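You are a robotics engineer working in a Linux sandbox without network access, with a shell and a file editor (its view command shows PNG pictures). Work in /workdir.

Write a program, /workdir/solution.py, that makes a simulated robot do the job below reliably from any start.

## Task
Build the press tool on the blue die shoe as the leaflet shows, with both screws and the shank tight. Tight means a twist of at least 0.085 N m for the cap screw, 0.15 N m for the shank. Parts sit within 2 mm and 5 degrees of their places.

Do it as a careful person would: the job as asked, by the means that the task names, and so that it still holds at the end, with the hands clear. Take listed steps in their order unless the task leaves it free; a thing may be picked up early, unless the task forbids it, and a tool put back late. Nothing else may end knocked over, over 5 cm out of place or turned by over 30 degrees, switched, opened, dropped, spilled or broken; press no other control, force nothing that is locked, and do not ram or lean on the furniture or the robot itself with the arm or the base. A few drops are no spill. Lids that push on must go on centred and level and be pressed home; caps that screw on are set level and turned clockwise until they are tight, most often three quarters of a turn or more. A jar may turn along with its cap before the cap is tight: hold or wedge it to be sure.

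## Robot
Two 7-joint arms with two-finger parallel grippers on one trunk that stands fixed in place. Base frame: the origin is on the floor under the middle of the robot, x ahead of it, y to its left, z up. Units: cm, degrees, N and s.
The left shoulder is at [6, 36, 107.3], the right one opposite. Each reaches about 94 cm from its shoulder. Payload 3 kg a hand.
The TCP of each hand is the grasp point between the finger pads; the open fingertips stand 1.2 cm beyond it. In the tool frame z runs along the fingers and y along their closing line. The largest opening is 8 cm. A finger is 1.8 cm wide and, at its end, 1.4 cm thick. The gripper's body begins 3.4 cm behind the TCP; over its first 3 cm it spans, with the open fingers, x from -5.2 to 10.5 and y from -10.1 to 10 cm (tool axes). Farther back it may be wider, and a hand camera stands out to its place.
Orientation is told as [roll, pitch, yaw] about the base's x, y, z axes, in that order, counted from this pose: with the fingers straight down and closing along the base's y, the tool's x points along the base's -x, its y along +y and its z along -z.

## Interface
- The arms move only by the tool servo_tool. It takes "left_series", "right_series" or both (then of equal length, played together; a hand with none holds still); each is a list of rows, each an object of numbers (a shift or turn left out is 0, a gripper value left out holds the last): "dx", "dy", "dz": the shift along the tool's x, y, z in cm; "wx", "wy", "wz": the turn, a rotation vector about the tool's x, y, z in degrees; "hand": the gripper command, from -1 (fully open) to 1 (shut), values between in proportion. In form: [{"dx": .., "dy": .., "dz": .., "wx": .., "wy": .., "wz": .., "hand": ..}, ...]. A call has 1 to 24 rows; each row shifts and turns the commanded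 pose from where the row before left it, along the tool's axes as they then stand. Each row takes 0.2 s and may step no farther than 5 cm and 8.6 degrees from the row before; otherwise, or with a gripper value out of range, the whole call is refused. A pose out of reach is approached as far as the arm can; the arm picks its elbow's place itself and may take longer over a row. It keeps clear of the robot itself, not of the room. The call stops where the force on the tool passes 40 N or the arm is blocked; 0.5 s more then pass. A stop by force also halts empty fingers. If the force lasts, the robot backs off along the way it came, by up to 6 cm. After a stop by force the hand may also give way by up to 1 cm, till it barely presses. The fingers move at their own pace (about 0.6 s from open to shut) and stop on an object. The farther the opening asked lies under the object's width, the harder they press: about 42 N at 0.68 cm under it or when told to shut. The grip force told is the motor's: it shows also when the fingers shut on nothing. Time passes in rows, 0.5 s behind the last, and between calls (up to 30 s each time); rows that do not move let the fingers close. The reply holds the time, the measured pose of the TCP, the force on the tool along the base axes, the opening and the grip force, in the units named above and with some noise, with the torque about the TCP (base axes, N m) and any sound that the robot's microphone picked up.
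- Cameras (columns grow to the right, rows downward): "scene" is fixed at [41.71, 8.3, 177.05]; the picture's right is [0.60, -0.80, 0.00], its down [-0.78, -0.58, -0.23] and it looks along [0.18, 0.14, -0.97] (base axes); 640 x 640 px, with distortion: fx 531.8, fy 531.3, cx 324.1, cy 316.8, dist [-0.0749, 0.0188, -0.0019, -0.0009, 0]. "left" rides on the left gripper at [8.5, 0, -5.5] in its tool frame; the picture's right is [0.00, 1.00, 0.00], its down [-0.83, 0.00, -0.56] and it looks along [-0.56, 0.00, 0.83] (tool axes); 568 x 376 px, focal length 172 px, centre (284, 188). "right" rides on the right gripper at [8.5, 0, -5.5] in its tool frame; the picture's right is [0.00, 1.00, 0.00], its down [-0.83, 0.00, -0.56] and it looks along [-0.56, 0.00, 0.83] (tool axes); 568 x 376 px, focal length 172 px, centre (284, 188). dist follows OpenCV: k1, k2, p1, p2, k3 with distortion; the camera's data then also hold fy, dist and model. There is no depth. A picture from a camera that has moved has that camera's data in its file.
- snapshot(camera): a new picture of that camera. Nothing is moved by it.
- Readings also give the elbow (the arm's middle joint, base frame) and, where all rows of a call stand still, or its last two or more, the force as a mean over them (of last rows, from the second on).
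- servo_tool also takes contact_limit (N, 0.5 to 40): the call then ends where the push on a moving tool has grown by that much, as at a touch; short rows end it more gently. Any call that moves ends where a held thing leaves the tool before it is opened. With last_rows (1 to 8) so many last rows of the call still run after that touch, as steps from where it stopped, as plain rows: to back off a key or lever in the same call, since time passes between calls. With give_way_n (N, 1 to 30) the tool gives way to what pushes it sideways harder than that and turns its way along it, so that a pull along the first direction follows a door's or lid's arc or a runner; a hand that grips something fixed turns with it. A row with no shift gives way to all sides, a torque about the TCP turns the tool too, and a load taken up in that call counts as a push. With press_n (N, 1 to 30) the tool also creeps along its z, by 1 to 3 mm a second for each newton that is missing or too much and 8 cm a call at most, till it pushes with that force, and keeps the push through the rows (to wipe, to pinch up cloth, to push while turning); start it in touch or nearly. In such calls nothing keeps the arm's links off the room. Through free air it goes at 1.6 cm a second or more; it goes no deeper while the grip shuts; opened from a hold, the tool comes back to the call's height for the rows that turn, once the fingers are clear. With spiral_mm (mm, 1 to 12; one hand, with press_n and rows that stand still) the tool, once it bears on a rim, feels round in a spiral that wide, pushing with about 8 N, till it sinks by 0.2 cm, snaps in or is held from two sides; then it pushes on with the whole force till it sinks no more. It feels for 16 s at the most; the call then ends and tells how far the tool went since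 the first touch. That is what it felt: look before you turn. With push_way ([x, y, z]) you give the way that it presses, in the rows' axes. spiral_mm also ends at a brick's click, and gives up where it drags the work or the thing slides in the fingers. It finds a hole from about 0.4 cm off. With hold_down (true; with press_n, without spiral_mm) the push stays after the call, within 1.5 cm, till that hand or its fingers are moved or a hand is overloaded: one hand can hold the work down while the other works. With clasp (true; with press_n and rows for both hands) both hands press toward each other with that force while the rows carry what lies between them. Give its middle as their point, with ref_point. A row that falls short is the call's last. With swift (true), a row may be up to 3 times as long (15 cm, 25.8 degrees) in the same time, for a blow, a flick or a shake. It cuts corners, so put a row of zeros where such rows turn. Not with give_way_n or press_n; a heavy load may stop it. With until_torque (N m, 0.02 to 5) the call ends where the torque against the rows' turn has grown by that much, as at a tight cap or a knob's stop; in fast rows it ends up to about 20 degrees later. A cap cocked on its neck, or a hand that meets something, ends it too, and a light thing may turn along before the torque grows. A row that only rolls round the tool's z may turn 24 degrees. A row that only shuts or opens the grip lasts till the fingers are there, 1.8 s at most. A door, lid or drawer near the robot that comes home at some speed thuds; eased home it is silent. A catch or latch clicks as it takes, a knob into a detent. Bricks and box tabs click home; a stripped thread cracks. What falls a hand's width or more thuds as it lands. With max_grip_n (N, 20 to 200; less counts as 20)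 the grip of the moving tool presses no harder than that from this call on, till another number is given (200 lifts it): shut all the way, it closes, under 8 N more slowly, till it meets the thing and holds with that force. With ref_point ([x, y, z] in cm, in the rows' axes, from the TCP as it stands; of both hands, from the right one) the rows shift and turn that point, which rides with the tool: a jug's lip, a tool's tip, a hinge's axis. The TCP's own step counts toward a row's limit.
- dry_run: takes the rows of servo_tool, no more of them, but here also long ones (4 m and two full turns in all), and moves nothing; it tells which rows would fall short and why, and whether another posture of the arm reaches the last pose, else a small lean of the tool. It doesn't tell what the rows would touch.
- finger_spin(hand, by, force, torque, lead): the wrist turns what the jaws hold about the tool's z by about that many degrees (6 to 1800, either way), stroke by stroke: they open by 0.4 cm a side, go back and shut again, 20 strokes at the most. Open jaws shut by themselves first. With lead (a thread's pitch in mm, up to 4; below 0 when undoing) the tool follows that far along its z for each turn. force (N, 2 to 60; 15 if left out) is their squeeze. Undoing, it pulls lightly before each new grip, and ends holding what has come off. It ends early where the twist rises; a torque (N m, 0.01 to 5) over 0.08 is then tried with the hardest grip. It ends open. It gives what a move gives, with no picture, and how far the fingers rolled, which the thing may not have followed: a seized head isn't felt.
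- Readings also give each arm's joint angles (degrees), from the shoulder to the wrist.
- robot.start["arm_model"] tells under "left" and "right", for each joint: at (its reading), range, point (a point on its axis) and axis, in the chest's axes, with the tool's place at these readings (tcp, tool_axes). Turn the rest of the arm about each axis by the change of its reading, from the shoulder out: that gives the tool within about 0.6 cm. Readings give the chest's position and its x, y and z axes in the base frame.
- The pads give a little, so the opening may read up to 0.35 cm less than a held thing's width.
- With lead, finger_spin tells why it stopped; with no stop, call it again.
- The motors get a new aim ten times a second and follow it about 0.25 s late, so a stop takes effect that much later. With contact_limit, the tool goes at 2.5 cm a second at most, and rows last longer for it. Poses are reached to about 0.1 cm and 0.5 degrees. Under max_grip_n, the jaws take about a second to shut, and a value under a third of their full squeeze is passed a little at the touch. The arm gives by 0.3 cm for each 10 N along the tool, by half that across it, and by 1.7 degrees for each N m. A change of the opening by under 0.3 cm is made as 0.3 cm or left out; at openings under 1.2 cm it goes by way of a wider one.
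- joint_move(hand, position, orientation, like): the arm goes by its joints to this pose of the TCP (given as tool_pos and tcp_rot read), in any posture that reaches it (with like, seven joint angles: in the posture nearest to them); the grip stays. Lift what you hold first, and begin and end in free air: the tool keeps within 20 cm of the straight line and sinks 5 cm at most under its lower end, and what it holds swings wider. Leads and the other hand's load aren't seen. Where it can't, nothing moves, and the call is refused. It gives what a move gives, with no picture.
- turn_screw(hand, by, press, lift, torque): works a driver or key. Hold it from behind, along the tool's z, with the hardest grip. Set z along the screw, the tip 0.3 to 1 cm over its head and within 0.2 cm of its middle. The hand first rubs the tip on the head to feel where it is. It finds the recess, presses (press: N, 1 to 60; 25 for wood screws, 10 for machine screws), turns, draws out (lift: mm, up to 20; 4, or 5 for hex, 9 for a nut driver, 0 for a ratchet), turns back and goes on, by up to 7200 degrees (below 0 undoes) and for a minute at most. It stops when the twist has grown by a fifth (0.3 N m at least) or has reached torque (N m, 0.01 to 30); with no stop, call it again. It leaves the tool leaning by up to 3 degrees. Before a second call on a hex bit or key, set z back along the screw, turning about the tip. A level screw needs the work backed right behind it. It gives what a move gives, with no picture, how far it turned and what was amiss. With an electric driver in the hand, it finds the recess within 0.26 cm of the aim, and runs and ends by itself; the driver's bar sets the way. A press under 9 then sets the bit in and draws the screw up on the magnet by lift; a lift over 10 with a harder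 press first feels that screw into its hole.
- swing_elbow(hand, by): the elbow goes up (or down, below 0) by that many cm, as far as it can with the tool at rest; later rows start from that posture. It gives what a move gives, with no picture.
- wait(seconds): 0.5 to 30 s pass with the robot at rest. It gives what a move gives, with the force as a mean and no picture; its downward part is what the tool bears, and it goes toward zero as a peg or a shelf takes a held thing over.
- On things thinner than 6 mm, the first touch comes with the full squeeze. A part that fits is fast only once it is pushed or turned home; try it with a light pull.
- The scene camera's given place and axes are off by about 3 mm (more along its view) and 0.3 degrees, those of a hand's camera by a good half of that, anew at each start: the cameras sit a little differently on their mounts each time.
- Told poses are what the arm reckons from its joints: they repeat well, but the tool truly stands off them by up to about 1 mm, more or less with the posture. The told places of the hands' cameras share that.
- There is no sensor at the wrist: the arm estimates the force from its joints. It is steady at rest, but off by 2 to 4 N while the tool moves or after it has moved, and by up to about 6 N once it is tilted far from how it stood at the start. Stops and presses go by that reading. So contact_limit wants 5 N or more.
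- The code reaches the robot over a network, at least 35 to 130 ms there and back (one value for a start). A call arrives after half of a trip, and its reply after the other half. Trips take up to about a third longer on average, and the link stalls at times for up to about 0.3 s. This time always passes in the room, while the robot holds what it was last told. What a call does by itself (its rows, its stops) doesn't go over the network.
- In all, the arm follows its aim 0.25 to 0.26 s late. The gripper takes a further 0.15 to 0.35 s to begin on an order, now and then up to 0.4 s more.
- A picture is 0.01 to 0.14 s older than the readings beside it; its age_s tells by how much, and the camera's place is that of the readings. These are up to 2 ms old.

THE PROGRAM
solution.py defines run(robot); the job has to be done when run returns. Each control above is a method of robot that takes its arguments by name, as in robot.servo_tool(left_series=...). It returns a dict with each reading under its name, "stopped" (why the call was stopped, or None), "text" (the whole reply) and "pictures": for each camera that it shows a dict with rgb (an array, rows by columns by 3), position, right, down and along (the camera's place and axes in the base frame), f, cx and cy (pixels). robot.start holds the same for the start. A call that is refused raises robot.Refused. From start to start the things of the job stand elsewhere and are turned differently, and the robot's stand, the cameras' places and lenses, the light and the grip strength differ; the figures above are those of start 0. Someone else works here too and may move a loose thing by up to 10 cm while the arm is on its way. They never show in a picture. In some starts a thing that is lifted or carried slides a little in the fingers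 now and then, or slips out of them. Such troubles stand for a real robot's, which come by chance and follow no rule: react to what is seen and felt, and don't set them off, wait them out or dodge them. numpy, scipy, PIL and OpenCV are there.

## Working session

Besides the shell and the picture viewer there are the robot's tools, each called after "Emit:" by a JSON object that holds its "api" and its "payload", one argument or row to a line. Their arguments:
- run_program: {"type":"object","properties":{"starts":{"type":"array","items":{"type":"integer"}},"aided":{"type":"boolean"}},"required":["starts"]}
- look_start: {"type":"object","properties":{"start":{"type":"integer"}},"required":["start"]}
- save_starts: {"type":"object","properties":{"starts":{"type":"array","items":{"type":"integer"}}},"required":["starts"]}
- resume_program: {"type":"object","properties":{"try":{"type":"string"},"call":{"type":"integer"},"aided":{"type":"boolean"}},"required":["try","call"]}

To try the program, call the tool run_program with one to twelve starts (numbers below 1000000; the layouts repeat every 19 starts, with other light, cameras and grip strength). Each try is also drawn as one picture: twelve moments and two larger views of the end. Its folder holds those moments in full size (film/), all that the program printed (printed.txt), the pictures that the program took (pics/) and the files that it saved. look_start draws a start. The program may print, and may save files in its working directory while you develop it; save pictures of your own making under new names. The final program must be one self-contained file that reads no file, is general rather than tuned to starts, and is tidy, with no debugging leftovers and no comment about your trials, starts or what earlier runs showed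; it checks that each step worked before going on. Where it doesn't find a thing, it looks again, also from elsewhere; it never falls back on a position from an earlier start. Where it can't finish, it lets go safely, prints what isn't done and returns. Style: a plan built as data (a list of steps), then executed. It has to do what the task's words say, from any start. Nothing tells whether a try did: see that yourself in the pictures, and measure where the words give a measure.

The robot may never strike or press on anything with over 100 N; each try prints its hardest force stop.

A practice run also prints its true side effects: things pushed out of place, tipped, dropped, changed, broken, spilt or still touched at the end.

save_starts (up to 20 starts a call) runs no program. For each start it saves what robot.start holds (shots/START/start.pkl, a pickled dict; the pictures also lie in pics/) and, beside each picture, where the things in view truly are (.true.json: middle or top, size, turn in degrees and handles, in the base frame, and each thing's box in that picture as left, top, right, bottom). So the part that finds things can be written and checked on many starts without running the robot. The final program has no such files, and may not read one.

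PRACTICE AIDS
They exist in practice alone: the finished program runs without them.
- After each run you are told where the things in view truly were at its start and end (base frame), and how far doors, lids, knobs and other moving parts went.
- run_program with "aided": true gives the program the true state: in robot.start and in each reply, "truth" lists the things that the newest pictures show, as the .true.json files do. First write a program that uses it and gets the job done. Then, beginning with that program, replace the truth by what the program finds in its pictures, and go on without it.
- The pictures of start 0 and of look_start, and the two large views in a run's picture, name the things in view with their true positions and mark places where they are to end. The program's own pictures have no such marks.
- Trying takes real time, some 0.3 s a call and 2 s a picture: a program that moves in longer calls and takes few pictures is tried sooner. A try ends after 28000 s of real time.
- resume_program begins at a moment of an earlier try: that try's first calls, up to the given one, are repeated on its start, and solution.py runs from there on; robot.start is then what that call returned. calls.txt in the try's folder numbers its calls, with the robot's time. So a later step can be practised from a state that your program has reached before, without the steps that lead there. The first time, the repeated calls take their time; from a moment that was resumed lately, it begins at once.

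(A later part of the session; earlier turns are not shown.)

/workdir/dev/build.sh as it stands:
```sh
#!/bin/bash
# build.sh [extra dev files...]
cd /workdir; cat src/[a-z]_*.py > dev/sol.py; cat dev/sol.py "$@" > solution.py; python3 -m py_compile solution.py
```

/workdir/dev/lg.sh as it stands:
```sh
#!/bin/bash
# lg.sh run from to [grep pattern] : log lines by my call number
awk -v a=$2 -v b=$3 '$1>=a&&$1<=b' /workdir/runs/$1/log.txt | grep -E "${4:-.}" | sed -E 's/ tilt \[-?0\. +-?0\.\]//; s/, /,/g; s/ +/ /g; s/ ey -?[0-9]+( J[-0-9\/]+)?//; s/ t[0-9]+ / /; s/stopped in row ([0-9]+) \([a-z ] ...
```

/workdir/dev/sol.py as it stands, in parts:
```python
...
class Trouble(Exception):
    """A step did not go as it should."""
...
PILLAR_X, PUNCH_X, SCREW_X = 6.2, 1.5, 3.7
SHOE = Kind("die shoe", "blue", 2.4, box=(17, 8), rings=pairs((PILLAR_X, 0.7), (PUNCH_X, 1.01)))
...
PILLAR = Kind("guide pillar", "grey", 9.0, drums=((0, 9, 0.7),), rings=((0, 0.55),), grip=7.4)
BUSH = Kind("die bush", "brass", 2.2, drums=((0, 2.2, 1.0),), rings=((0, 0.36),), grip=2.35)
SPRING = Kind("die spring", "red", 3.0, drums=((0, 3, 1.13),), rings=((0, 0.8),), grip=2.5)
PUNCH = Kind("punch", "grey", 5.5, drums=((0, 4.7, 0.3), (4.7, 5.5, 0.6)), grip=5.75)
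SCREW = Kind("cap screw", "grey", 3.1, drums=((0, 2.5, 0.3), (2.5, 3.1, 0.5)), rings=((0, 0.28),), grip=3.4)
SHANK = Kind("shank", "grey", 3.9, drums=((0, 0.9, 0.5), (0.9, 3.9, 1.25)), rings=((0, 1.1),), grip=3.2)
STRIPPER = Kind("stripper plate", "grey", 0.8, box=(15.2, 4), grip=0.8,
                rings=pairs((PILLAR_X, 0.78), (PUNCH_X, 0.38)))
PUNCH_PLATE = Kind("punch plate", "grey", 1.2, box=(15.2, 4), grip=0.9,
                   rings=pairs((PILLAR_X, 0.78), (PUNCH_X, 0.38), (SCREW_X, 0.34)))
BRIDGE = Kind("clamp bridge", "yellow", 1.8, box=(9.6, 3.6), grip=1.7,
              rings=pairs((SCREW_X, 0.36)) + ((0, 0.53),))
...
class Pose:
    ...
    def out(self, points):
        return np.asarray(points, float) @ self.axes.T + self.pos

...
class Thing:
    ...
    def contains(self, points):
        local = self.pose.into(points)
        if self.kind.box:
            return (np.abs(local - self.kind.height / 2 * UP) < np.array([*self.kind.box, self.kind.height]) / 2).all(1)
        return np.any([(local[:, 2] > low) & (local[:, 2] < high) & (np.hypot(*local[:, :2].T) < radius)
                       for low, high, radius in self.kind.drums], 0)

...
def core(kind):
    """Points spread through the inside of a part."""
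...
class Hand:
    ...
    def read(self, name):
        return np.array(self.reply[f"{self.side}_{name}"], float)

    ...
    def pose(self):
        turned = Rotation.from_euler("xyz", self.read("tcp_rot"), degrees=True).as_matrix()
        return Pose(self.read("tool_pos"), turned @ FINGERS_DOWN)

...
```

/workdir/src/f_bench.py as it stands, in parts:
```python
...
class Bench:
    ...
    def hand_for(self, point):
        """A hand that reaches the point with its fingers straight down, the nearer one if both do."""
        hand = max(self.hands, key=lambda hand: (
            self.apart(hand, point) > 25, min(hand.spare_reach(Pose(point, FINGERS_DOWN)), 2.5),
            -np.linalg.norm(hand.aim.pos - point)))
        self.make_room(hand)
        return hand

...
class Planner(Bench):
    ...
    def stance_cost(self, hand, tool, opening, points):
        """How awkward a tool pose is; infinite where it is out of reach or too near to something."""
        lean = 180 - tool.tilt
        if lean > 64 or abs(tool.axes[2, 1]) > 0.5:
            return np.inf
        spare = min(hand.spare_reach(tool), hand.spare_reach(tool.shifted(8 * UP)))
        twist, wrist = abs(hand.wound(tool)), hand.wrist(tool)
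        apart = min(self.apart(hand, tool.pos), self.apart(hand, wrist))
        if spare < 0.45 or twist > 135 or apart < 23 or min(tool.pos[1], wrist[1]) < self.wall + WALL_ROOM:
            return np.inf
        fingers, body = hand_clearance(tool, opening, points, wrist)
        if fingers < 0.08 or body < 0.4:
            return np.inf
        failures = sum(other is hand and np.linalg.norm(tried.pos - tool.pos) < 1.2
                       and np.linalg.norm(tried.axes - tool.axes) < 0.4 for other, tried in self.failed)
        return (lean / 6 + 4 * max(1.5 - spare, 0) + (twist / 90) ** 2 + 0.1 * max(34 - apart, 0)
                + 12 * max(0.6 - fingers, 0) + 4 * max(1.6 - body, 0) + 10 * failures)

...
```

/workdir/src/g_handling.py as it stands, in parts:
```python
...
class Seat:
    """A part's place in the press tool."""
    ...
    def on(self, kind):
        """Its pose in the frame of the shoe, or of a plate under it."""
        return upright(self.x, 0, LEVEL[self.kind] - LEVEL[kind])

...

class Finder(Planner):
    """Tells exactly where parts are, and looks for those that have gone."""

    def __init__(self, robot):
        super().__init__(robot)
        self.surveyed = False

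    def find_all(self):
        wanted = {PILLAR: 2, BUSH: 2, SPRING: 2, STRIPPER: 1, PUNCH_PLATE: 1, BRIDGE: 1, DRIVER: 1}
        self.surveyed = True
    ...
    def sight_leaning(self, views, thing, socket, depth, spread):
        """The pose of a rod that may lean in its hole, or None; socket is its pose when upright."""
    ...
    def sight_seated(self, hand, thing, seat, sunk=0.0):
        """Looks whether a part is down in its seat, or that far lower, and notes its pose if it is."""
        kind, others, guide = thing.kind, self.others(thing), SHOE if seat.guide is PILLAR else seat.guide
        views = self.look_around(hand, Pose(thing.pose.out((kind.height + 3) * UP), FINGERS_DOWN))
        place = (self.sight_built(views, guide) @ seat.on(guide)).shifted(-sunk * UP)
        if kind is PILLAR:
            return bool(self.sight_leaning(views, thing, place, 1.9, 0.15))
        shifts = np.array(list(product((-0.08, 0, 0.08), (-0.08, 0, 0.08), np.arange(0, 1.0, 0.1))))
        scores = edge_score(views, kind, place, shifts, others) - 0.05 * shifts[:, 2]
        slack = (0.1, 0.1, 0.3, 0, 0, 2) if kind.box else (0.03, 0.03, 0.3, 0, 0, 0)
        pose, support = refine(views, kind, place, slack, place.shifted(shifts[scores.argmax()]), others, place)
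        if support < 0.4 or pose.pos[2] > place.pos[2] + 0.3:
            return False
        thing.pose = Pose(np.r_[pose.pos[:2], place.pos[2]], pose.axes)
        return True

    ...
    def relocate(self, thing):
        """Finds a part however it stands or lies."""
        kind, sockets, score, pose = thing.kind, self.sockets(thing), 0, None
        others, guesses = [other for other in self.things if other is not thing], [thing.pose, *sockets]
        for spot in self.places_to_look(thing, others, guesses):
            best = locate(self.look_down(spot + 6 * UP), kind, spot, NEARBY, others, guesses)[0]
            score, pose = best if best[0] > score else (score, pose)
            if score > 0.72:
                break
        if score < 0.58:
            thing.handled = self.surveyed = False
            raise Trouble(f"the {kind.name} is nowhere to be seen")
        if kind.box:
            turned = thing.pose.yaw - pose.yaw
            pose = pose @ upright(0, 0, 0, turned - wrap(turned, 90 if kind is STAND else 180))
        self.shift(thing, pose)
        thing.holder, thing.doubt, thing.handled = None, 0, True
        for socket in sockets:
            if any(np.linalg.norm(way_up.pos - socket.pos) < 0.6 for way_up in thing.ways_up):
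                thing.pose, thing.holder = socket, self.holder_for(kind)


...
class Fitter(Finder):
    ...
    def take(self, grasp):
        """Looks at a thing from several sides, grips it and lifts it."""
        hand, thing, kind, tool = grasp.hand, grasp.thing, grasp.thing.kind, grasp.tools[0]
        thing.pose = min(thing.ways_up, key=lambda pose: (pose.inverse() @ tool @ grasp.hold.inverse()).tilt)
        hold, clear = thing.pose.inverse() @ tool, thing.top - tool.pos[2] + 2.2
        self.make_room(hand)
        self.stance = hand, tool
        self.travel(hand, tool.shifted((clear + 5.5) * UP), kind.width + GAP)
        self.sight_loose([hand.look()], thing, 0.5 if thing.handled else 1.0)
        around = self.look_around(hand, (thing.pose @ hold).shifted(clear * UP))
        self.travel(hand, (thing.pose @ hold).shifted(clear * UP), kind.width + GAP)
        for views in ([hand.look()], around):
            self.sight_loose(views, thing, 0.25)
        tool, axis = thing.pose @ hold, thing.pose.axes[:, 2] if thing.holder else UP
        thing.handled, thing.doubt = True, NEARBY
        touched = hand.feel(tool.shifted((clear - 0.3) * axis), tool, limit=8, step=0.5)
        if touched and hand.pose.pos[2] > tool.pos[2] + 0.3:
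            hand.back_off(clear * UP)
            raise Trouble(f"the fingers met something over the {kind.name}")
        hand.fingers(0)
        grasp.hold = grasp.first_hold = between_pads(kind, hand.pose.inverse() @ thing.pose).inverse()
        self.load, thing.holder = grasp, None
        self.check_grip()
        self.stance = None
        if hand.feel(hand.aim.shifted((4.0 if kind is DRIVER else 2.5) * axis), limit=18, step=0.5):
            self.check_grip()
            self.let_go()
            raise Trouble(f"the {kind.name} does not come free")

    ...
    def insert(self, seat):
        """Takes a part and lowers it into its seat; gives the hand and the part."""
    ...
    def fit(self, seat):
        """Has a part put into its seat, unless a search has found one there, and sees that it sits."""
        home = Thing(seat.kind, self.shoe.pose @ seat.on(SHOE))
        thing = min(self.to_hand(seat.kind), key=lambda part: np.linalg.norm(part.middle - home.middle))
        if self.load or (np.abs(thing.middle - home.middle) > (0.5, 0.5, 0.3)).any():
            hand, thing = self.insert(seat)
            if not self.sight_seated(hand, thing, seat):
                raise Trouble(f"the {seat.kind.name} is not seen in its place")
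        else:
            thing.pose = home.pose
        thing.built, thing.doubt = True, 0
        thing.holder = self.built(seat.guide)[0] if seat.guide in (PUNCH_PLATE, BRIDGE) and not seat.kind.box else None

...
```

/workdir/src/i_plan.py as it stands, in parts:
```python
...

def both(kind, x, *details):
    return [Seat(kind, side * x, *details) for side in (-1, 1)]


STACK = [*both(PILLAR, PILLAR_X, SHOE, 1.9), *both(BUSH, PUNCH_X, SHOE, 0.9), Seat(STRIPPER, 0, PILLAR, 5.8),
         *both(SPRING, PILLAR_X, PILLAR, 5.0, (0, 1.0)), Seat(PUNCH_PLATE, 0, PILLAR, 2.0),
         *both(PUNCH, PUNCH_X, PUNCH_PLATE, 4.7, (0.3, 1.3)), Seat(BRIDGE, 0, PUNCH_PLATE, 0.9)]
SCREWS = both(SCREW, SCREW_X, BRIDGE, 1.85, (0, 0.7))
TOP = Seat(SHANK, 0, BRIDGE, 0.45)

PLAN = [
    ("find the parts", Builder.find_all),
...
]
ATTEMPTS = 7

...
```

```bash
cd /workdir && W=220 dev/lg.sh 027_start40 555 790 'PRINT|LOCATE|PLAN|STEP|DROP|SLID|held'; echo; W=260 dev/lg.sh 027_start41 925 960; sed -n 40,62p src/h_screws.py
```

```text
560 held punch [0. 0. 0.] [0. 0. 0.] TRUE err [-0. -0.07 -0.01] y-12.0 t11
562 PRINT left punch: the left DROP
576 LOCATE punch [570,573,576] spread 16.0 score 0.78 [ 80.4 -13.71 74.47] tilt 86 TRUE err [ 0. -0.01 -0.03] y169.0 t86
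585 LOCATE punch [579,582,585] spread 3.0 score 0.78 [ 80.3 -13.68 74.47] tilt 86 TRUE err [-0.1 0.02 -0.03] y169.0 t86
601 LOCATE punch [595,598,601] spread 3.0 score 0.87 [ 78.48 -25.65 74.47] tilt 86 TRUE err [-0.12 0.05 -0.03] y171.0 t87
601 PLAN punch right cost 2.9 [ 78.17 -27.98 75.35] yaw 82 lean 0 [58.59 -0.85 75.35] yaw 60 lean 0
617 PRINT left punch: the fingers met something over the punch
627 LOCATE punch [621,624,627] spread 3.0 score 0.79 [ 78.66 -25.69 74.47] tilt 86 TRUE err [ 0.06 0.01 -0.03] y171.0 t87
627 PLAN punch right cost 12.9 [ 78.19 -27.99 75.35] yaw 79 lean 0 [58.59 -0.85 75.35] yaw 60 lean 0
641 PRINT left punch: the punch is no longer where it was
651 LOCATE punch [645,648,651] spread 3.0 score 0.80 [ 78.61 -25.67 74.47] tilt 86 TRUE err [ 0.01 0.03 -0.03] y171.0 t87
651 PLAN punch right cost 22.9 [ 78.12 -27.97 75.35] yaw 78 lean -0 [58.59 -0.85 75.35] yaw 60 lean -0
675 held punch [0. 0. 0.] [0. 0. 0.] TRUE err [-0.01 0.06 -0.07] y91.0 t86
692 LOCATE punch [686,689,692] spread 3.0 score 0.84 [59.72 1.16 74.47] tilt 86 TRUE err [-0.08 0.06 -0.03] y152.0 t87
698 PLAN punch left cost 14.7 [58.53 -0.87 75.65] yaw -120 lean -34 [ 70.34 -10.78 84.47] yaw -50 lean 52
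722 held punch [0. 0. 0.] [0. 0. 0.] TRUE err [-0.05 0.09 0.09] y-66.0 t38
728 PRINT left punch: the punch does not go in
736 held punch [0. 0. 0.] [0. 0. 0.] TRUE err [-0.14 0.09 0.2 ] y79.0 t89
744 PRINT left punch: the punch does not go in
752 held punch [0. 0. 0.] [0. 0. 0.] TRUE err [-0.05 0.07 0.28] y67.0 t96
760 PRINT left punch: the punch does not go in
768 held punch [0. 0. 0.] [0. 0. 0.] TRUE err [-0.09 0.12 0.35] y64.0 t97
776 PRINT left punch: the punch does not go in
784 held punch [0. 0. 0.] [0. 0. 0.] TRUE err [-0.05 -0.07 0.26] y105.0 t72

925 look_around<look_down l [48.88,23.64,82.71] [0.2,-0.2,174.0] F [-0.6,1.5,-0.5] Tz -0.09 w 8.0 0.1 
927 LOCATE cap screw [921,924,927] spread 3.0 score 0.35 [48.78 22.71 77.34] tilt 117 TRUE err [-12.22 17.01 -6.86] y-128.0 t0
928 move<travel l [48.86,23.68,105.0] [0.2,0.0,174.1] F [0.1,2.0,-0.4] Tz -0.24 w 8.0 0.0 
929 move<travel l [51.92,55.34,104.92] [-0.1,0.1,-3.8] F [-0.8,0.8,0.0] Tz -0.16 w 8.0 0.2 
930 move<travel l [52.01,55.96,104.94] [-0.1,0.1,-0.1] F [-0.5,0.8,0.3] Tz -0.19 w 8.0 0.1 
931 dry every row is in reach
932 dry every row is in reach
932 PLAN cap screw right cost 15.0 [51.69 0.21 75.65] yaw 170 lean -34 [61.04 -2.84 86.24] yaw 90 lean 51
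933 move<travel r [52.24,-2.62,105.03] [0.5,31.4,157.6] F [0.7,-0.7,-0.3] Tz 0.13 w 1.76 0.1 
934 move<travel r [51.69,0.26,82.65] [0.3,33.7,170.5] F [0.2,-1.8,0.0] Tz 0.34 w 1.76 0.2 
936 fit sight<sight_loose cap screw [936] [54.44 -0.27 74.3 ] yaw 171.3 tilt [-56.5 8.6] moved [-0.01 -0.01 0. ] sup 0.76 TRUE err [ 0.11 -0.03 0.02] y64.0 t84
937 move<travel r [51.68,0.23,84.9] [0.3,33.7,170.5] F [-0.7,-2.9,-0.2] Tz 0.26 w 1.76 0.0 
938 move<travel r [51.67,0.16,84.87] [7.8,33.2,-174.5] F [0.0,-1.5,-0.8] Tz 0.27 w 7.96 0.0 
941 look_around<take r [51.68,0.24,84.88] [-7.9,-33.3,5.5] F [0.0,-1.4,-0.1] Tz 0.21 w 7.96 0.1 
944 move<travel r [51.65,0.22,87.08] [-8.0,-33.2,5.7] F [-0.4,-0.9,0.5] Tz 0.09 w 7.96 0.0 
945 move<travel r [51.7,0.18,87.12] [-1.0,20.6,137.7] F [0.1,-2.2,0.1] Tz 0.33 w 1.84 0.1 
946 move<travel r [51.62,0.15,77.18] [-0.1,33.9,171.2] F [0.0,-1.7,-0.2] Tz 0.28 w 1.84 0.0 
948 fit sight<sight_loose cap screw [948] [54.33 -0.27 74.3 ] yaw 171.7 tilt [-56.5 8.3] moved [-0.11 -0. 0. ] sup 0.77 TRUE err [-0. -0.04 0.02] y64.0 t84
948 fit sight<sight_loose cap screw [940,943] [54.45 -0.1 74.3 ] yaw 173.7 tilt [-56.8 6.3] moved [0.12 0.17 0. ] sup 0.77 TRUE err [0.11 0.07 0.02] y64.0 t84
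949 feel<take r contact=8 [51.7,0.24,75.71] [0.0,34.0,173.6] F [0.1,-2.1,-0.3] Tz 0.19 w 1.84 0.1 
950 fingers<take r [51.7,0.23,75.71] [-0.1,33.9,173.6] F [0.3,-2.2,-0.4] Tz 0.21 w 0.88 25.5 
951 feel<take r contact=18 [51.68,0.21,78.2] [-0.1,33.9,173.7] F [0.1,-1.3,-0.3] Tz 0.21 w 0.88 26.5 
952 move<travel r [51.69,0.28,90.36] [-0.1,33.9,173.6] F [0.2,-1.9,-1.0] Tz 0.27 w 0.88 25.7 
953 move<travel r [60.28,-2.47,90.42] [-46.7,-0.2,176.1] F [-0.7,-2.2,1.2] Tz 0.02 w 0.88 26.3 !! the right forearm leant on something,up to 14 N r10: the arm was blocked
953 PRINT right cap screw: the right r10: the arm was blocked
954 fingers<recover r [60.28,-2.48,90.41] [-46.6,-0.2,176.1] F [-0.7,-2.2,1.3] Tz 0.0 w 0.88 26.0 !! the right forearm leant on something,up to 5 N
955 move<travel r [60.64,-2.91,90.29] [-50.0,12.7,170.4] F [-0.7,-2.8,0.7] Tz -0.03 w 0.88 25.7 
958 look_around<bring r [60.6,-2.88,90.29] [50.3,-13.0,-9.6] F [-1.6,-3.3,-1.0] Tz 0.11 w 0.88 26.1 
960 held cap screw [0. 0. 0.] [0. 0. 0.] TRUE err [ 0.18 -0.04 0.04] y-142.0 t54
960 fit check_load<bring cap screw [957,960] [59.91 -0.68 88.31] yaw 30.6 tilt [ 33.7 -33.6] moved [ 0.04 -0.05 0.04] sup 0.54 TRUE err [ 0.22 -0.09 0.07] y-142.0 t54
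960 fit sight<sight_built clamp bridge [957,960] [61.13 1.95 82.7 ] yaw -90.0 moved [ 0.05 -0.08 0. ] sup 0.65 TRUE err [ 0.13 -0.05 0. ] y-90.0 t0
        """Sets open fingers round the head of a screw or the shank, ready for a stroke; gives the hand."""
        kind, bridge = seat.kind, self.built(BRIDGE)[0]
        grip = [seat.x, 0, BRIDGE.height + (1.5 if kind is SCREW else 2.2)]
        hand = self.hand_for(bridge.pose.out(grip))
        axes = tool_axes(hand.easy_yaw(bridge.pose.out(grip)) + STROKE / 2)
        self.travel(hand, Pose(bridge.pose.out(grip) + 4 * UP, axes), kind.width + 1.0)
        start = Pose(self.sight_built([hand.look()], BRIDGE).out(grip), axes)
        touched = hand.feel(start.shifted(3.5 * UP), start, limit=8, step=0.5)
        if touched and hand.pose.pos[2] > start.pos[2] + 0.3:
            hand.back_off(2 * UP)
            raise Trouble(f"the fingers met something over {seat}")
        return hand

    def run_down(self, seat):
        """Turns a screw or the shank down onto the bridge with the fingers."""
        kind, thing, hand = seat.kind, self.at_seat(seat), self.straddle(seat)
        way = LEVEL[kind] + kind.drums[-1][0] - LEVEL[BRIDGE] - BRIDGE.height
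        for _ in range(int(way / PITCH[kind] * 360 / STROKE) + 1):
            hand.follow([hand.aim] + hand.roll(hand.aim.shifted(-0.15 * UP), STROKE), 0)
            hand.follow([hand.aim] + hand.roll(hand.aim.shifted(0.15 * UP), -STROKE), kind.width + 1.0)
        hand.back_off(4 * UP)
        if not self.sight_seated(hand, thing, seat, way):
            if kind is SCREW:
```

```bash
cd /workdir && W=250 dev/lg.sh 027_start40 708 762 | grep -v 'look_around<' ; W=250 dev/lg.sh 027_start40 612 617;  W=250 dev/lg.sh 027_start40 630 641 fit
```

```text
709 move<travel l [58.71,-1.05,82.48] [0.1,34.0,-120.9] F [1.2,-1.8,-1.6] Tz 0.39 w 2.07 0.0 
710 move<travel l [58.61,-1.09,77.38] [0.1,34.0,-120.7] F [2.2,-1.3,-0.6] Tz 0.31 w 2.07 0.0 
712 fit sight<sight_loose punch [712] [61.21 3.27 74.3 ] yaw -121.8 tilt [-30.1 -48.6] moved [-0.01 -0.05 0. ] sup 0.88 TRUE err [-0.03 -0.16 -0.03] y152.0 t87
712 fit sight<sight_loose punch [705,708] [61.25 3.4 74.3 ] yaw -121.2 tilt [-29.6 -48.9] moved [0.04 0.13 0. ] sup 0.78 TRUE err [ 0.03 -0.05 -0.03] y152.0 t87
713 feel<take l contact=8 [58.64,-0.99,75.65] [0.1,33.9,-121.2] F [0.2,-1.7,-1.7] Tz 0.1 w 2.07 0.1 
714 fingers<take l [58.63,-0.99,75.64] [0.1,34.0,-121.2] F [0.3,-1.8,-1.8] Tz 0.1 w 1.08 43.9 
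715 feel<take l contact=18 [58.68,-0.93,78.08] [0.1,33.9,-121.2] F [0.9,-1.9,-3.0] Tz 0.11 w 1.08 44.3 
716 move<travel l [58.61,-0.84,93.69] [0.1,33.9,-121.2] F [2.4,-2.1,-1.4] Tz 0.23 w 1.08 44.0 
717 move<travel l [70.3,-10.77,91.21] [44.4,31.1,-168.0] F [-1.4,0.0,-0.4] Tz 0.11 w 1.08 44.2 
722 held punch [0. 0. 0.] [0. 0. 0.] TRUE err [-0.05 0.09 0.09] y-66.0 t38
722 fit check_load<bring punch [719,722] [ 69.51 -13.79 86.97] yaw -22.2 tilt [20. 29.4] moved [0.01 0.02 0.04] sup 0.88 TRUE err [-0.03 0.12 0.13] y-66.0 t38
722 fit sight<sight_built punch plate [719,722] [ 71.08 -13. 81.5 ] yaw -90.2 moved [0.11 0.01 0. ] sup 0.80 TRUE err [ 0.08 -0. 0. ] y-90.0 t0
723 move<travel l [70.53,-10.71,89.46] [0.2,-52.5,-49.9] F [-0.5,-1.3,-1.1] Tz 0.23 w 1.08 44.2 
724 move<bring l [70.47,-10.69,88.85] [0.2,-52.5,-50.0] F [-0.4,-1.2,-1.9] Tz 0.24 w 1.08 44.3 MISS [0.05 0.04]
725 move<bring l [70.47,-10.7,88.48] [0.2,-52.5,-50.0] F [0.4,0.2,-1.6] Tz 0.1 w 1.08 43.8 MISS [0.05 0.03]
726 move<bring l [70.46,-10.74,88.21] [0.2,-52.5,-50.5] F [-1.1,-0.3,-2.9] Tz 0.2 w 1.08 43.5 MISS [ 0.03 -0.02]
727 feel<lower l contact=6 [70.46,-10.72,88.01] [0.2,-52.5,-50.5] F [-0.7,-0.2,-1.3] Tz 0.3 w 1.08 44.1 !! r7: touch INMISS [0.03 0. ]
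728 back_off<lower l [70.46,-10.72,89.97] [0.2,-52.4,-50.4] F [-1.6,-1.3,-1.6] Tz 0.21 w 1.08 43.8 
728 PRINT left punch: the punch does not go in
729 fingers<recover l [70.46,-10.72,89.98] [0.2,-52.5,-50.5] F [-1.5,-1.3,-1.4] Tz 0.21 w 1.08 44.4 
730 move<travel l [70.45,-10.73,91.17] [0.2,-52.5,-50.5] F [0.0,-0.4,-2.4] Tz -0.04 w 1.08 43.6 
731 move<travel l [70.3,-10.79,91.12] [-44.3,-31.2,12.1] F [0.2,0.4,-1.9] Tz 0.13 w 1.08 44.4 
736 held punch [0. 0. 0.] [0. 0. 0.] TRUE err [-0.14 0.09 0.2 ] y79.0 t89
736 fit check_load<bring punch [733,736] [ 75.31 -12.39 90.67] yaw -96.2 tilt [-56. 11.3] moved [0.07 0.14 0.19] sup 0.90 TRUE err [-0.08 0.16 0.29] y79.0 t89
736 fit sight<sight_built punch plate [733,736] [ 71.06 -12.99 81.5 ] yaw -90.2 moved [-0.02 0.02 0. ] sup 0.85 TRUE err [0.06 0.01 0. ] y-90.0 t0
737 move<travel l [70.34,-10.75,91.32] [44.6,30.8,-167.6] F [-0.8,0.5,-1.9] Tz 0.16 w 1.08 43.8 
738 move<travel l [70.3,-10.8,91.34] [8.8,-34.4,-82.1] F [-1.6,0.9,-1.6] Tz 0.21 w 1.08 44.0 
739 move<travel l [70.32,-10.75,89.43] [-0.3,-55.0,-49.8] F [-1.6,-1.3,-1.4] Tz 0.4 w 1.08 44.0 
740 move<bring l [70.39,-10.77,88.87] [-0.3,-55.0,-49.8] F [-2.6,1.0,-1.0] Tz 0.35 w 1.08 44.1 MISS [-0.05 -0.07]
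741 move<bring l [70.4,-10.77,88.47] [-0.4,-55.0,-49.8] F [-0.1,-0.1,-2.0] Tz 0.31 w 1.08 43.9 MISS [-0.05 -0.08]
742 move<bring l [70.44,-10.68,88.25] [-0.4,-55.0,-49.8] F [-0.2,-1.5,-1.7] Tz 0.36 w 1.08 43.7 MISS [-0.01 0.01]
743 feel<lower l contact=6 [70.46,-10.64,87.95] [-0.2,-55.2,-49.9] F [-0.1,-1.0,-2.8] Tz 0.28 w 1.08 43.5 !! r7: touch INMISS [0.03 0.04]
744 back_off<lower l [70.42,-10.73,89.91] [-0.2,-55.2,-49.9] F [-0.9,-1.2,-1.8] Tz 0.32 w 1.08 44.4 
744 PRINT left punch: the punch does not go in
745 fingers<recover l [70.43,-10.73,89.91] [-0.2,-55.3,-49.9] F [-1.0,-1.2,-1.5] Tz 0.33 w 1.08 44.4 
746 move<travel l [70.42,-10.74,91.19] [-0.2,-55.2,-49.9] F [0.5,0.3,-1.1] Tz 0.2 w 1.08 43.9 
747 move<travel l [70.22,-10.88,91.16] [-41.7,-39.6,14.9] F [-1.7,-1.1,-0.8] Tz 0.13 w 1.08 44.1 
752 held punch [0. 0. 0.] [0. 0. 0.] TRUE err [-0.05 0.07 0.28] y67.0 t96
752 fit check_load<bring punch [749,752] [ 75.34 -12.05 91.36] yaw -79.3 tilt [-55.7 7.3] moved [0.02 0.06 0.06] sup 0.93 TRUE err [-0.03 0.1 0.3 ] y67.0 t96
752 fit sight<sight_built punch plate [749,752] [ 71.08 -13.03 81.5 ] yaw -90.1 moved [ 0.02 -0.05 0. ] sup 0.74 TRUE err [ 0.08 -0.03 0. ] y-90.0 t0
753 move<travel l [70.22,-10.87,91.32] [41.6,39.4,-165.1] F [0.3,-0.5,-1.4] Tz 0.02 w 1.08 43.9 
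754 move<travel l [70.2,-10.83,91.35] [8.6,-28.2,-80.5] F [-0.6,-0.9,-1.4] Tz 0.29 w 1.08 44.3 
755 move<travel l [70.18,-10.87,89.44] [0.3,-55.8,-40.4] F [-1.0,0.0,-0.4] Tz 0.21 w 1.08 43.8 
756 move<bring l [70.2,-10.86,88.91] [0.3,-55.8,-40.0] F [-0.1,-2.2,-1.4] Tz 0.39 w 1.08 43.7 MISS [-0.06 -0.03]
757 move<bring l [70.23,-10.86,88.49] [0.3,-55.8,-40.0] F [0.3,0.2,-2.2] Tz 0.3 w 1.08 44.5 MISS [-0.03 -0.03]
758 move<bring l [70.31,-10.78,88.27] [0.3,-55.8,-40.0] F [0.5,-0.1,-1.6] Tz 0.17 w 1.08 43.9 MISS [0.05 0.05]
759 feel<lower l contact=6 [70.28,-10.82,87.98] [0.3,-55.8,-39.9] F [-0.2,1.0,-3.0] Tz 0.27 w 1.08 44.4 !! r8: touch INMISS [0.02 0.01]
760 back_off<lower l [70.26,-10.81,89.89] [0.3,-55.8,-40.0] F [-0.4,0.0,-2.0] Tz 0.37 w 1.08 43.8 
760 PRINT left punch: the punch does not go in
761 fingers<recover l [70.26,-10.81,89.89] [0.3,-55.8,-40.0] F [-0.5,0.0,-1.9] Tz 0.37 w 1.08 44.0 
762 move<travel l [70.28,-10.81,91.24] [0.3,-55.8,-40.0] F [-0.5,-0.7,-2.0] Tz 0.19 w 1.08 44.0 
612 move<travel r [78.07,-28.65,84.7] [0.0,-0.1,-29.4] F [-1.4,0.2,-0.6] Tz 0.04 w 8.01 0.2 
613 move<travel r [78.06,-28.65,77.34] [-0.1,0.0,82.7] F [0.7,1.0,0.0] Tz 0.29 w 2.02 0.0 
615 fit sight<sight_loose punch [615] [ 78.95 -23.59 74.3 ] yaw -99.5 tilt [ -9.4 -56.4] moved [0.23 0.02 0. ] sup 0.75 TRUE err [-0.1 -0.6 -0.03] y171.0 t87
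615 fit sight<sight_loose punch [608,611] [ 78.93 -23.49 74.3 ] yaw -99.6 tilt [ -9.5 -56.4] moved [-0.01 0.1 0. ] sup 0.42 TRUE err [-0.12 -0.5 -0.03] y171.0 t87
616 feel<take r contact=8 [78.09,-28.51,75.84] [-0.1,0.1,80.3] F [-0.4,1.4,1.0] Tz 0.14 w 2.02 0.2 !! r5: touch
617 back_off<take r [78.07,-28.52,77.82] [-0.1,0.0,80.3] F [-1.0,0.6,-0.5] Tz 0.08 w 2.02 0.0 
617 PRINT left punch: the fingers met something over the punch
630 fit sight<sight_loose punch [630] [ 79.08 -23.69 74.3 ] yaw -101.8 tilt [-11.7 -56. ] moved [-0.12 -0.69 0. ] sup 0.61 TRUE err [-0.08 -0.68 -0.03] y171.0 t87
641 fit sight<sight_loose punch [641] [ 79.04 -23.65 74.3 ] yaw -100.9 tilt [-10.8 -56.1] moved [-0.04 0.04 0. ] sup 0.72 TRUE err [-0.08 -0.64 -0.03] y171.0 t87
641 fit sight<sight_loose punch [634,637] [ 78.9 -23.69 74.3 ] yaw -100.0 tilt [ -9.9 -56.3] moved [-0.14 -0.04 0. ] sup 0.32 TRUE err [-0.17 -0.69 -0.03] y171.0 t87
```

```bash
cd /workdir && cat dev/show.py | head -40; python3 dev/show.py 027_start53 /tmp/a.png 3 1 - 77 80 83
```

```text
# show.py run out cols scale crop(l,t,r,b or -) [raw] n n n ...   : logged views with fits drawn
import sys, pickle, cv2, numpy as np
sys.path.insert(0,'/workdir/dev'); import sol
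from sol import *
KINDS={k.name:k for k in vars(sol).values() if isinstance(k,Kind)}
def load(run): return pickle.load(open(f'/workdir/runs/{run}/log.pkl','rb'))
def things(L): return [Thing(KINDS[e[0]],Pose(e[1],e[2]),*e[3:]) for e in L]
def view(d,n):
    e=d['views'][n]; rgb=cv2.imdecode(e['png'],1); ax=e['told'][1]
    v=View(dict(rgb=rgb,position=e['told'][0],right=ax[:,0],down=ax[:,1],along=ax[:,2],f=e['focal'][0],fy=e['focal'][1],cx=e['centre'][0]+.5,cy=e['centre'][1]+.5,dist=e['dist']))
    v.camera=Pose(*e['cam']); v.free=cv2.imdecode(e['free'],0); v.tool=e['tool'] and Pose(*e['tool']); v.opening=e['opening']; v.truth=e['truth']; v.n=n
    return v
if __name__=='__main__':
    run,out,cols,sc,crop=sys.argv[1:6]; ns=sys.argv[6:]; raw=ns[0]=='raw'; ns=ns[raw:]; cols=int(cols); sc=float(sc)
    D={}; ims=[]
    for n in ns:
        r,n=(n.split(':') if ':' in n else (run,n)); n=int(n); d=D.setdefault(r,None) or load(r); D[r]=d
        v=view(d,n); l,t,rr,b=(0,0,v.rgb.shape[1],v.rgb.shape[0]) if crop=='-' else map(int,crop.split(','))
        im=cv2.resize(v.rgb[t:b,l:rr].astype(np.uint8),None,fx=sc,fy=sc,interpolation=cv2.INTER_CUBIC)
        for f in d['fits']:
            if n==f['n'][-1] and not raw and f['kind'] in KINDS:
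                p,_=seen_outline(v,KINDS[f['kind']],Pose(*f['pose']),things(f.get('others',[])))
                if len(p):
                  for q,s in zip(v.project(p),v.shows(p)):
                    cv2.circle(im,tuple(np.round(((q+.5-[l,t])*sc-.5)*16).astype(int).tolist()),16,(255,0,255) if s else (0,200,255),-1,cv2.LINE_AA,4)
        cv2.putText(im,f'{r[-8:]} {n}',(3,14),0,.5,(255,255,0)); ims.append(im)
    h=max(i.shape[0] for i in ims); w=max(i.shape[1] for i in ims); M=np.zeros((h*((len(ims)+cols-1)//cols),w*cols,3),np.uint8)
    for j,im in enumerate(ims): M[j//cols*h:j//cols*h+im.shape[0],j%cols*w:j%cols*w+im.shape[1]]=im
    cv2.imwrite(out,M[...,::-1])
```

View /tmp/a.png

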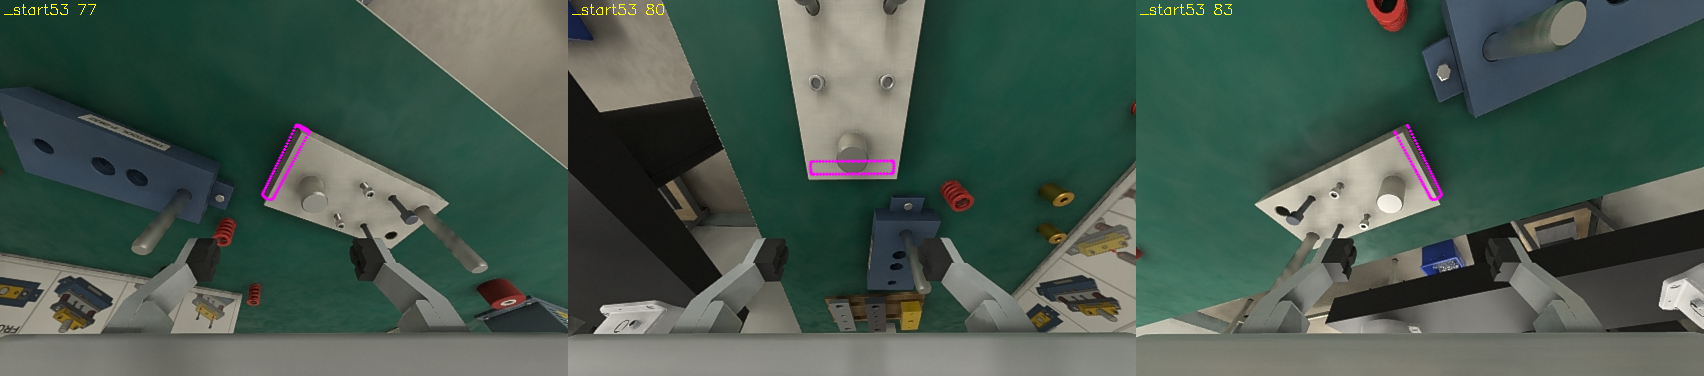

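```bash
cd /workdir && awk '$1>=944&&$1<=972' runs/027_start41/log.txt | grep -E ' ey ' | sed -E 's/ +/ /g; s/ F \[.*ey/ ey/' | cut -c1-200; grep -c . runs/027_start41/log.txt; grep -h 'leant' runs/02[3567]_*/log.txt | wc -l; grep -l 'leant' runs/02[3567]_*/log.txt; for r in runs/023_* runs/026_*; do grep -h PRINT $r/log.txt | grep -v 'END\|is built' | sed "s|^|$r |" | cut -c6-150; done
```

```text
944 t1507 move<travel r [51.65, 0.22, 87.08] [-8.0, -33.2, 5.7] ey -23 J44/20/-5 
945 t1512 move<travel r [51.7, 0.18, 87.12] [-1.0, 20.6, 137.7] ey -28 J8/27/35 
946 t1515 move<travel r [51.62, 0.15, 77.18] [-0.1, 33.9, 171.2] ey -26 J15/37/25 
949 t1518 feel<take r contact=8 [51.7, 0.24, 75.71] [0.0, 34.0, 173.6] ey -26 J14/40/25 
950 t1519 fingers<take r [51.7, 0.23, 75.71] [-0.1, 33.9, 173.6] ey -26 J14/40/25 
951 t1521 feel<take r contact=18 [51.68, 0.21, 78.2] [-0.1, 33.9, 173.7] ey -27 J13/36/26 
952 t1523 move<travel r [51.69, 0.28, 90.36] [-0.1, 33.9, 173.6] ey -29 J8/18/32 
953 t1525 move<travel r [60.28, -2.47, 90.42] [-46.7, -0.2, 176.1] ey -51 J-43/66/69 !! the right forearm leant on something, up to 14 N stopped in row 10 (right hand): the arm was blocked
954 t1526 fingers<recover r [60.28, -2.48, 90.41] [-46.6, -0.2, 176.1] ey -51 J-43/66/69 !! the right forearm leant on something, up to 5 N
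955 t1528 move<travel r [60.64, -2.91, 90.29] [-50.0, 12.7, 170.4] ey -48 J-37/56/58 
958 t1532 look_around<bring r [60.6, -2.88, 90.29] [50.3, -13.0, -9.6] ey -44 J-33/51/67 
961 t1538 move<travel r [60.63, -2.87, 88.89] [0.2, -51.8, 69.9] ey -46 J-34/54/62 
962 t1539 move<bring r [60.64, -2.92, 88.28] [0.3, -51.8, 69.9] ey -46 J-34/55/62 MISS [-0.08 -0.05]
963 t1540 move<bring r [60.65, -2.9, 87.97] [0.2, -51.8, 69.9] ey -46 J-34/56/62 MISS [-0.07 -0.03]
964 t1541 move<bring r [60.68, -2.85, 87.71] [-0.4, -51.2, 70.4] ey -45 J-33/55/61 MISS [-0.03 -0.01]
965 t1543 feel<lower r contact=6 [60.68, -2.83, 86.68] [-0.4, -51.2, 70.4] ey -45 J-32/56/60 INMISS [-0.03 0.01]
966 t1544 feel<lower r contact=7.0 [60.66, -2.83, 86.1] [-0.4, -51.2, 70.4] ey -45 J-32/57/59 
967 t1546 fingers<let_go r [60.68, -2.84, 86.11] [0.4, -51.3, 69.8] ey -46 J-32/57/60 
968 t1547 back_off<let_go r [60.67, -2.82, 89.64] [0.4, -51.2, 69.7] ey -46 J-34/53/63 
969 t1552 move<travel r [61.08, -1.73, 88.76] [0.2, -0.4, -3.2] ey -18 J56/33/-27 
972 t1556 look_around<sight_seated r [61.05, -1.78, 88.74] [-0.1, 0.4, 176.8] ey -25 J27/29/4 
1077
5
runs/023_start20/log.txt
runs/027_start41/log.txt
023_start19 112 t175 PRINT put in the right guide pillar: the guide pillar is not seen in its place
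023_start19 219 t358 PRINT put in the right die bush: the die bush does not go in
023_start19 304 t498 PRINT put in the left die spring: the die spring does not go in
023_start19 319 t520 PRINT put in the left die spring: the die spring does not go in
023_start19 334 t542 PRINT put in the left die spring: the die spring does not go in
023_start19 550 t896 PRINT put in the left cap screw: the left arm did not get there: stopped in row 6 (left hand): the held thing left the tool
023_start20 640 t1068 PRINT put in the shank: the right arm did not get there: stopped in row 8 (right hand): the arm was blocked
023_start20 641 t1071 PRINT put in the shank: the right arm did not get there: stopped in row 3 (right hand): the arm was blocked
023_start20 642 t1073 PRINT put in the shank: the right arm did not get there: stopped in row 4 (right hand): the arm was blocked
023_start21 161 t274 PRINT put in the left die bush: the die bush does not go in
023_start21 176 t296 PRINT put in the left die bush: the die bush does not go in
023_start21 191 t318 PRINT put in the left die bush: the die bush does not go in
023_start22 182 t288 PRINT put in the stripper plate: the right arm did not get there: stopped in row 3 (right hand): the held thing left the too
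023_start22 290 t468 PRINT put in the right die spring: the right arm did not get there: stopped in row 7 (right hand): the held thing left the t
023_start25 143 t229 PRINT put in the right die bush: the die bush is no longer where it was
023_start27 128 t211 PRINT put in the left die bush: the die bush does not go in
023_start32 169 t265 PRINT put in the right guide pillar: the guide pillar is not seen in its place
023_start32 254 t400 PRINT put in the left die bush: the left arm did not get there: stopped in row 14 (left hand): the held thing left the tool
023_start32 381 t622 PRINT put in the right die bush: the die bush does not go in
026_start28 133 t242 PRINT put in the left die bush: the die bush is not in the fingers
026_start28 832 t1514 PRINT tighten the shank: the shank is not tight yet
026_start28 869 t1559 PRINT tighten the shank: the shank is not tight yet
026_start29 60 t102 PRINT fetch each far die bush: the right arm did not get there: stopped in row 13 (right hand): the held thing left the tool
026_start29 174 t291 PRINT put in the left die bush: the die bush is no longer where it was
026_start35 127 t225 PRINT put in the left die bush: the die bush is not in the fingers
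026_start36 119 t210 PRINT put in the left die bush: the die bush is no longer where it was
```

```bash
cd /workdir && cat dev/ed.py && cp -r src bak/src_027 && python3 - <<'E'
import sys; sys.path.insert(0,'dev')
def sub(f,a,b):
    p='src/'+f; s=open(p).read(); assert s.count(a)==1,(f,a,s.count(a)); open(p,'w').write(s.replace(a,b))
seats='''def both(kind, x, *details):
    return [Seat(kind, side * x, *details) for side in (-1, 1)]


STACK = [*both(PILLAR, PILLAR_X, SHOE, 1.9), *both(BUSH, PUNCH_X, SHOE, 0.9), Seat(STRIPPER, 0, PILLAR, 5.8),
         *both(SPRING, PILLAR_X, PILLAR, 5.0, (0, 1.0)), Seat(PUNCH_PLATE, 0, PILLAR, 2.0),
         *both(PUNCH, PUNCH_X, PUNCH_PLATE, 4.7, (0.3, 1.3)), Seat(BRIDGE, 0, PUNCH_PLATE, 0.9)]
SCREWS = both(SCREW, SCREW_X, BRIDGE, 1.85, (0, 0.7))
TOP = Seat(SHANK, 0, BRIDGE, 0.45)

'''
sub('i_plan.py',seats,'')
sub('i_plan.py','ATTEMPTS = 7','ATTEMPTS = 12')
sub('g_handling.py','class Finder(Planner):',seats+'\nclass Finder(Planner):')
sub('g_handling.py','''        others, guesses = [other for other in self.things if other is not thing], [thing.pose, *sockets]
''','''        seats = [self.shoe.pose @ seat.on(SHOE) for seat in [*STACK, *SCREWS, TOP] if seat.kind is kind]
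        others, guesses = [other for other in self.things if other is not thing], [thing.pose, *sockets, *seats]
''')
sub('g_handling.py','''        if kind is PILLAR:
            return bool(self.sight_leaning(views, thing, place, 1.9, 0.15))
''','''        if kind is PILLAR:
            thing.pose = place
            return bool(self.sight_leaning(views, thing, place, 1.9, 0.15))
''')
sub('g_handling.py','''        if self.load or (np.abs(thing.middle - home.middle) > (0.5, 0.5, 0.3)).any():
            hand, thing = self.insert(seat)
            if not self.sight_seated(hand, thing, seat):
                raise Trouble(f"the {seat.kind.name} is not seen in its place")
        else:
            thing.pose = home.pose
''','''        seems_home = not self.load and home.contains(thing.pose.out(core(seat.kind))).all()
        if not (seems_home and self.sight_seated(self.hand_for(home.middle), thing, seat)):
            hand, thing = self.insert(seat)
            if not self.sight_seated(hand, thing, seat):
                raise Trouble(f"the {seat.kind.name} is not seen in its place")
''')
sub('g_handling.py','thing, 0.5 if thing.handled else 1.0)','thing, 0.25 if thing.handled else 1.0)')
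sub('f_bench.py','''        return (lean / 6 + 4 * max(1.5 - spare, 0) + (twist / 90) ** 2 + 0.1 * max(34 - apart, 0)
''','''        elbow_at_wall = 0.4 * max(lean - 35, 0) * (hand.sign < 0)
        return (lean / 6 + elbow_at_wall + 4 * max(1.5 - spare, 0) + (twist / 90) ** 2 + 0.1 * max(34 - apart, 0)
''')
E
dev/build.sh dev/wrap.py dev/inject.py; python3 dev/fake.py 0,14 0 0 | tail -3; W=200 dev/lg.sh 023_start19 95 113 'fit|PRINT|feel';  W=200 dev/lg.sh 023_start32 150 170 'fit|PRINT|feel'
```

```text
def sub(p,*pairs):
    p='/workdir/'+p; s=open(p).read()
    for a,b in zip(pairs[::2],pairs[1::2]):
        assert s.count(a)==1,(p,a,s.count(a))
        s=s.replace(a,b)
    open(p,'w').write(s)
def cut(p,a,b,new):
    p='/workdir/'+p; s=open(p).read(); i=s.index(a); j=s.index(b,i) if b else len(s)
    open(p,'w').write(s[:i]+new+s[j:])
  take die spring left cost 2.8 lean [0, 0]
  take hex driver right cost 14.3 lean [26, 26, 26]
  put hex driver [ 90.8 -19.9  74.5] tilt 0
95 feel<lower l contact=7.0 [66.03,0.84,83.77] [0.2,5.1,-89.8] F [-0.4,-0.2,-1.9] Tz 0.09 w 1.38 23.5 !! r3: touch
97 feel<lower l contact=7.0 [66.1,0.75,83.75] [-0.2,4.8,-89.8] F [-1.1,0.8,-1.4] Tz 0.14 w 1.38 22.9 !! r4: touch
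99 feel<lower l contact=7.0 [66.11,0.88,83.78] [0.2,5.1,-89.8] F [0.3,1.0,-1.2] Tz 0.13 w 1.38 22.5 !! r4: touch
101 feel<lower l contact=7.0 [65.96,0.81,83.78] [0.2,5.1,-89.8] F [0.2,0.1,0.4] Tz 0.14 w 1.38 23.0 !! r4: touch
103 feel<lower l contact=7.0 [66.04,0.83,83.76] [-0.2,4.8,-89.8] F [0.5,1.5,-2.1] Tz 0.18 w 1.38 23.2 !! r4: touch
112 fit sight<sight_built die shoe [109,112] [66. 7.07 74. ] yaw -89.9 moved [-0.01 0.02 0. ] sup 0.89 
112 fit sight_leaning<sight_seated guide pillar [109,112] [66.01 0.87 74.5 ] yaw -89.9 tilt [0.1 0.6] moved [-0. -0.01 -0. ] sup 0.12 TRUE err [-0.38 3.81 2.5 ] y173.0 t116
112 PRINT put in the right guide pillar: the guide pillar is not seen in its place
150 feel<lower l contact=7.0 [76.04,-9.24,83.96] [-0.3,-9.3,-49.7] F [-1.3,-0.6,-1.0] Tz 0.09 w 1.35 25.0 !! r4: touch
152 feel<lower l contact=7.0 [76.01,-9.2,83.96] [0.2,-9.0,-50.1] F [0.3,-1.2,-0.4] Tz 0.0 w 1.35 25.1 !! r4: touch
154 feel<lower l contact=7.0 [76.04,-9.22,83.96] [0.1,-9.0,-50.1] F [0.7,-1.8,-0.8] Tz -0.01 w 1.35 24.9 !! r4: touch
156 feel<lower l contact=7.0 [76.08,-9.24,83.95] [-0.4,-9.3,-50.0] F [0.5,-1.4,-1.0] Tz -0.15 w 1.35 25.5 !! r4: touch
158 feel<lower l contact=7.0 [75.91,-9.15,83.96] [0.0,-9.2,-49.7] F [0.7,-1.5,-0.2] Tz 0.01 w 1.35 25.1 !! r4: touch
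160 feel<lower l contact=7.0 [76.04,-9.17,83.95] [0.0,-9.2,-50.2] F [0.6,-1.2,-1.1] Tz 0.11 w 1.35 24.7 !! r5: touch
169 fit sight<sight_built die shoe [166,169] [76. -2.92 74. ] yaw -90.0 moved [-0. -0.01 0. ] sup 0.97 
169 fit sight_leaning<sight_seated guide pillar [166,169] [76. -9.13 74.5 ] yaw -90.0 tilt [0.1 0.8] moved [-0. -0.01 -0. ] sup 0.22 TRUE err [-0.19 6.53 4.3 ] y111.0 t90
169 PRINT put in the right guide pillar: the guide pillar is not seen in its place
```

```bash
cd /workdir && dev/build.sh dev/wrap.py; python3 dev/fake.py 0,14,5 0.1 0 q | tail -4; tail -3 solution.py
```

```text
layout 5 FAIL drops 2 pushes 1 calls 360 157s
  DROP cap screw at [76.8  2.8 74. ] tilt 85
put in the left cap screw: the cap screw cannot be reached where it is
Not done: put in the left cap screw; put in the right cap screw; line up the bridge; run down the left cap scr
    return run
_run = run
run = _wrapped(_run)
```

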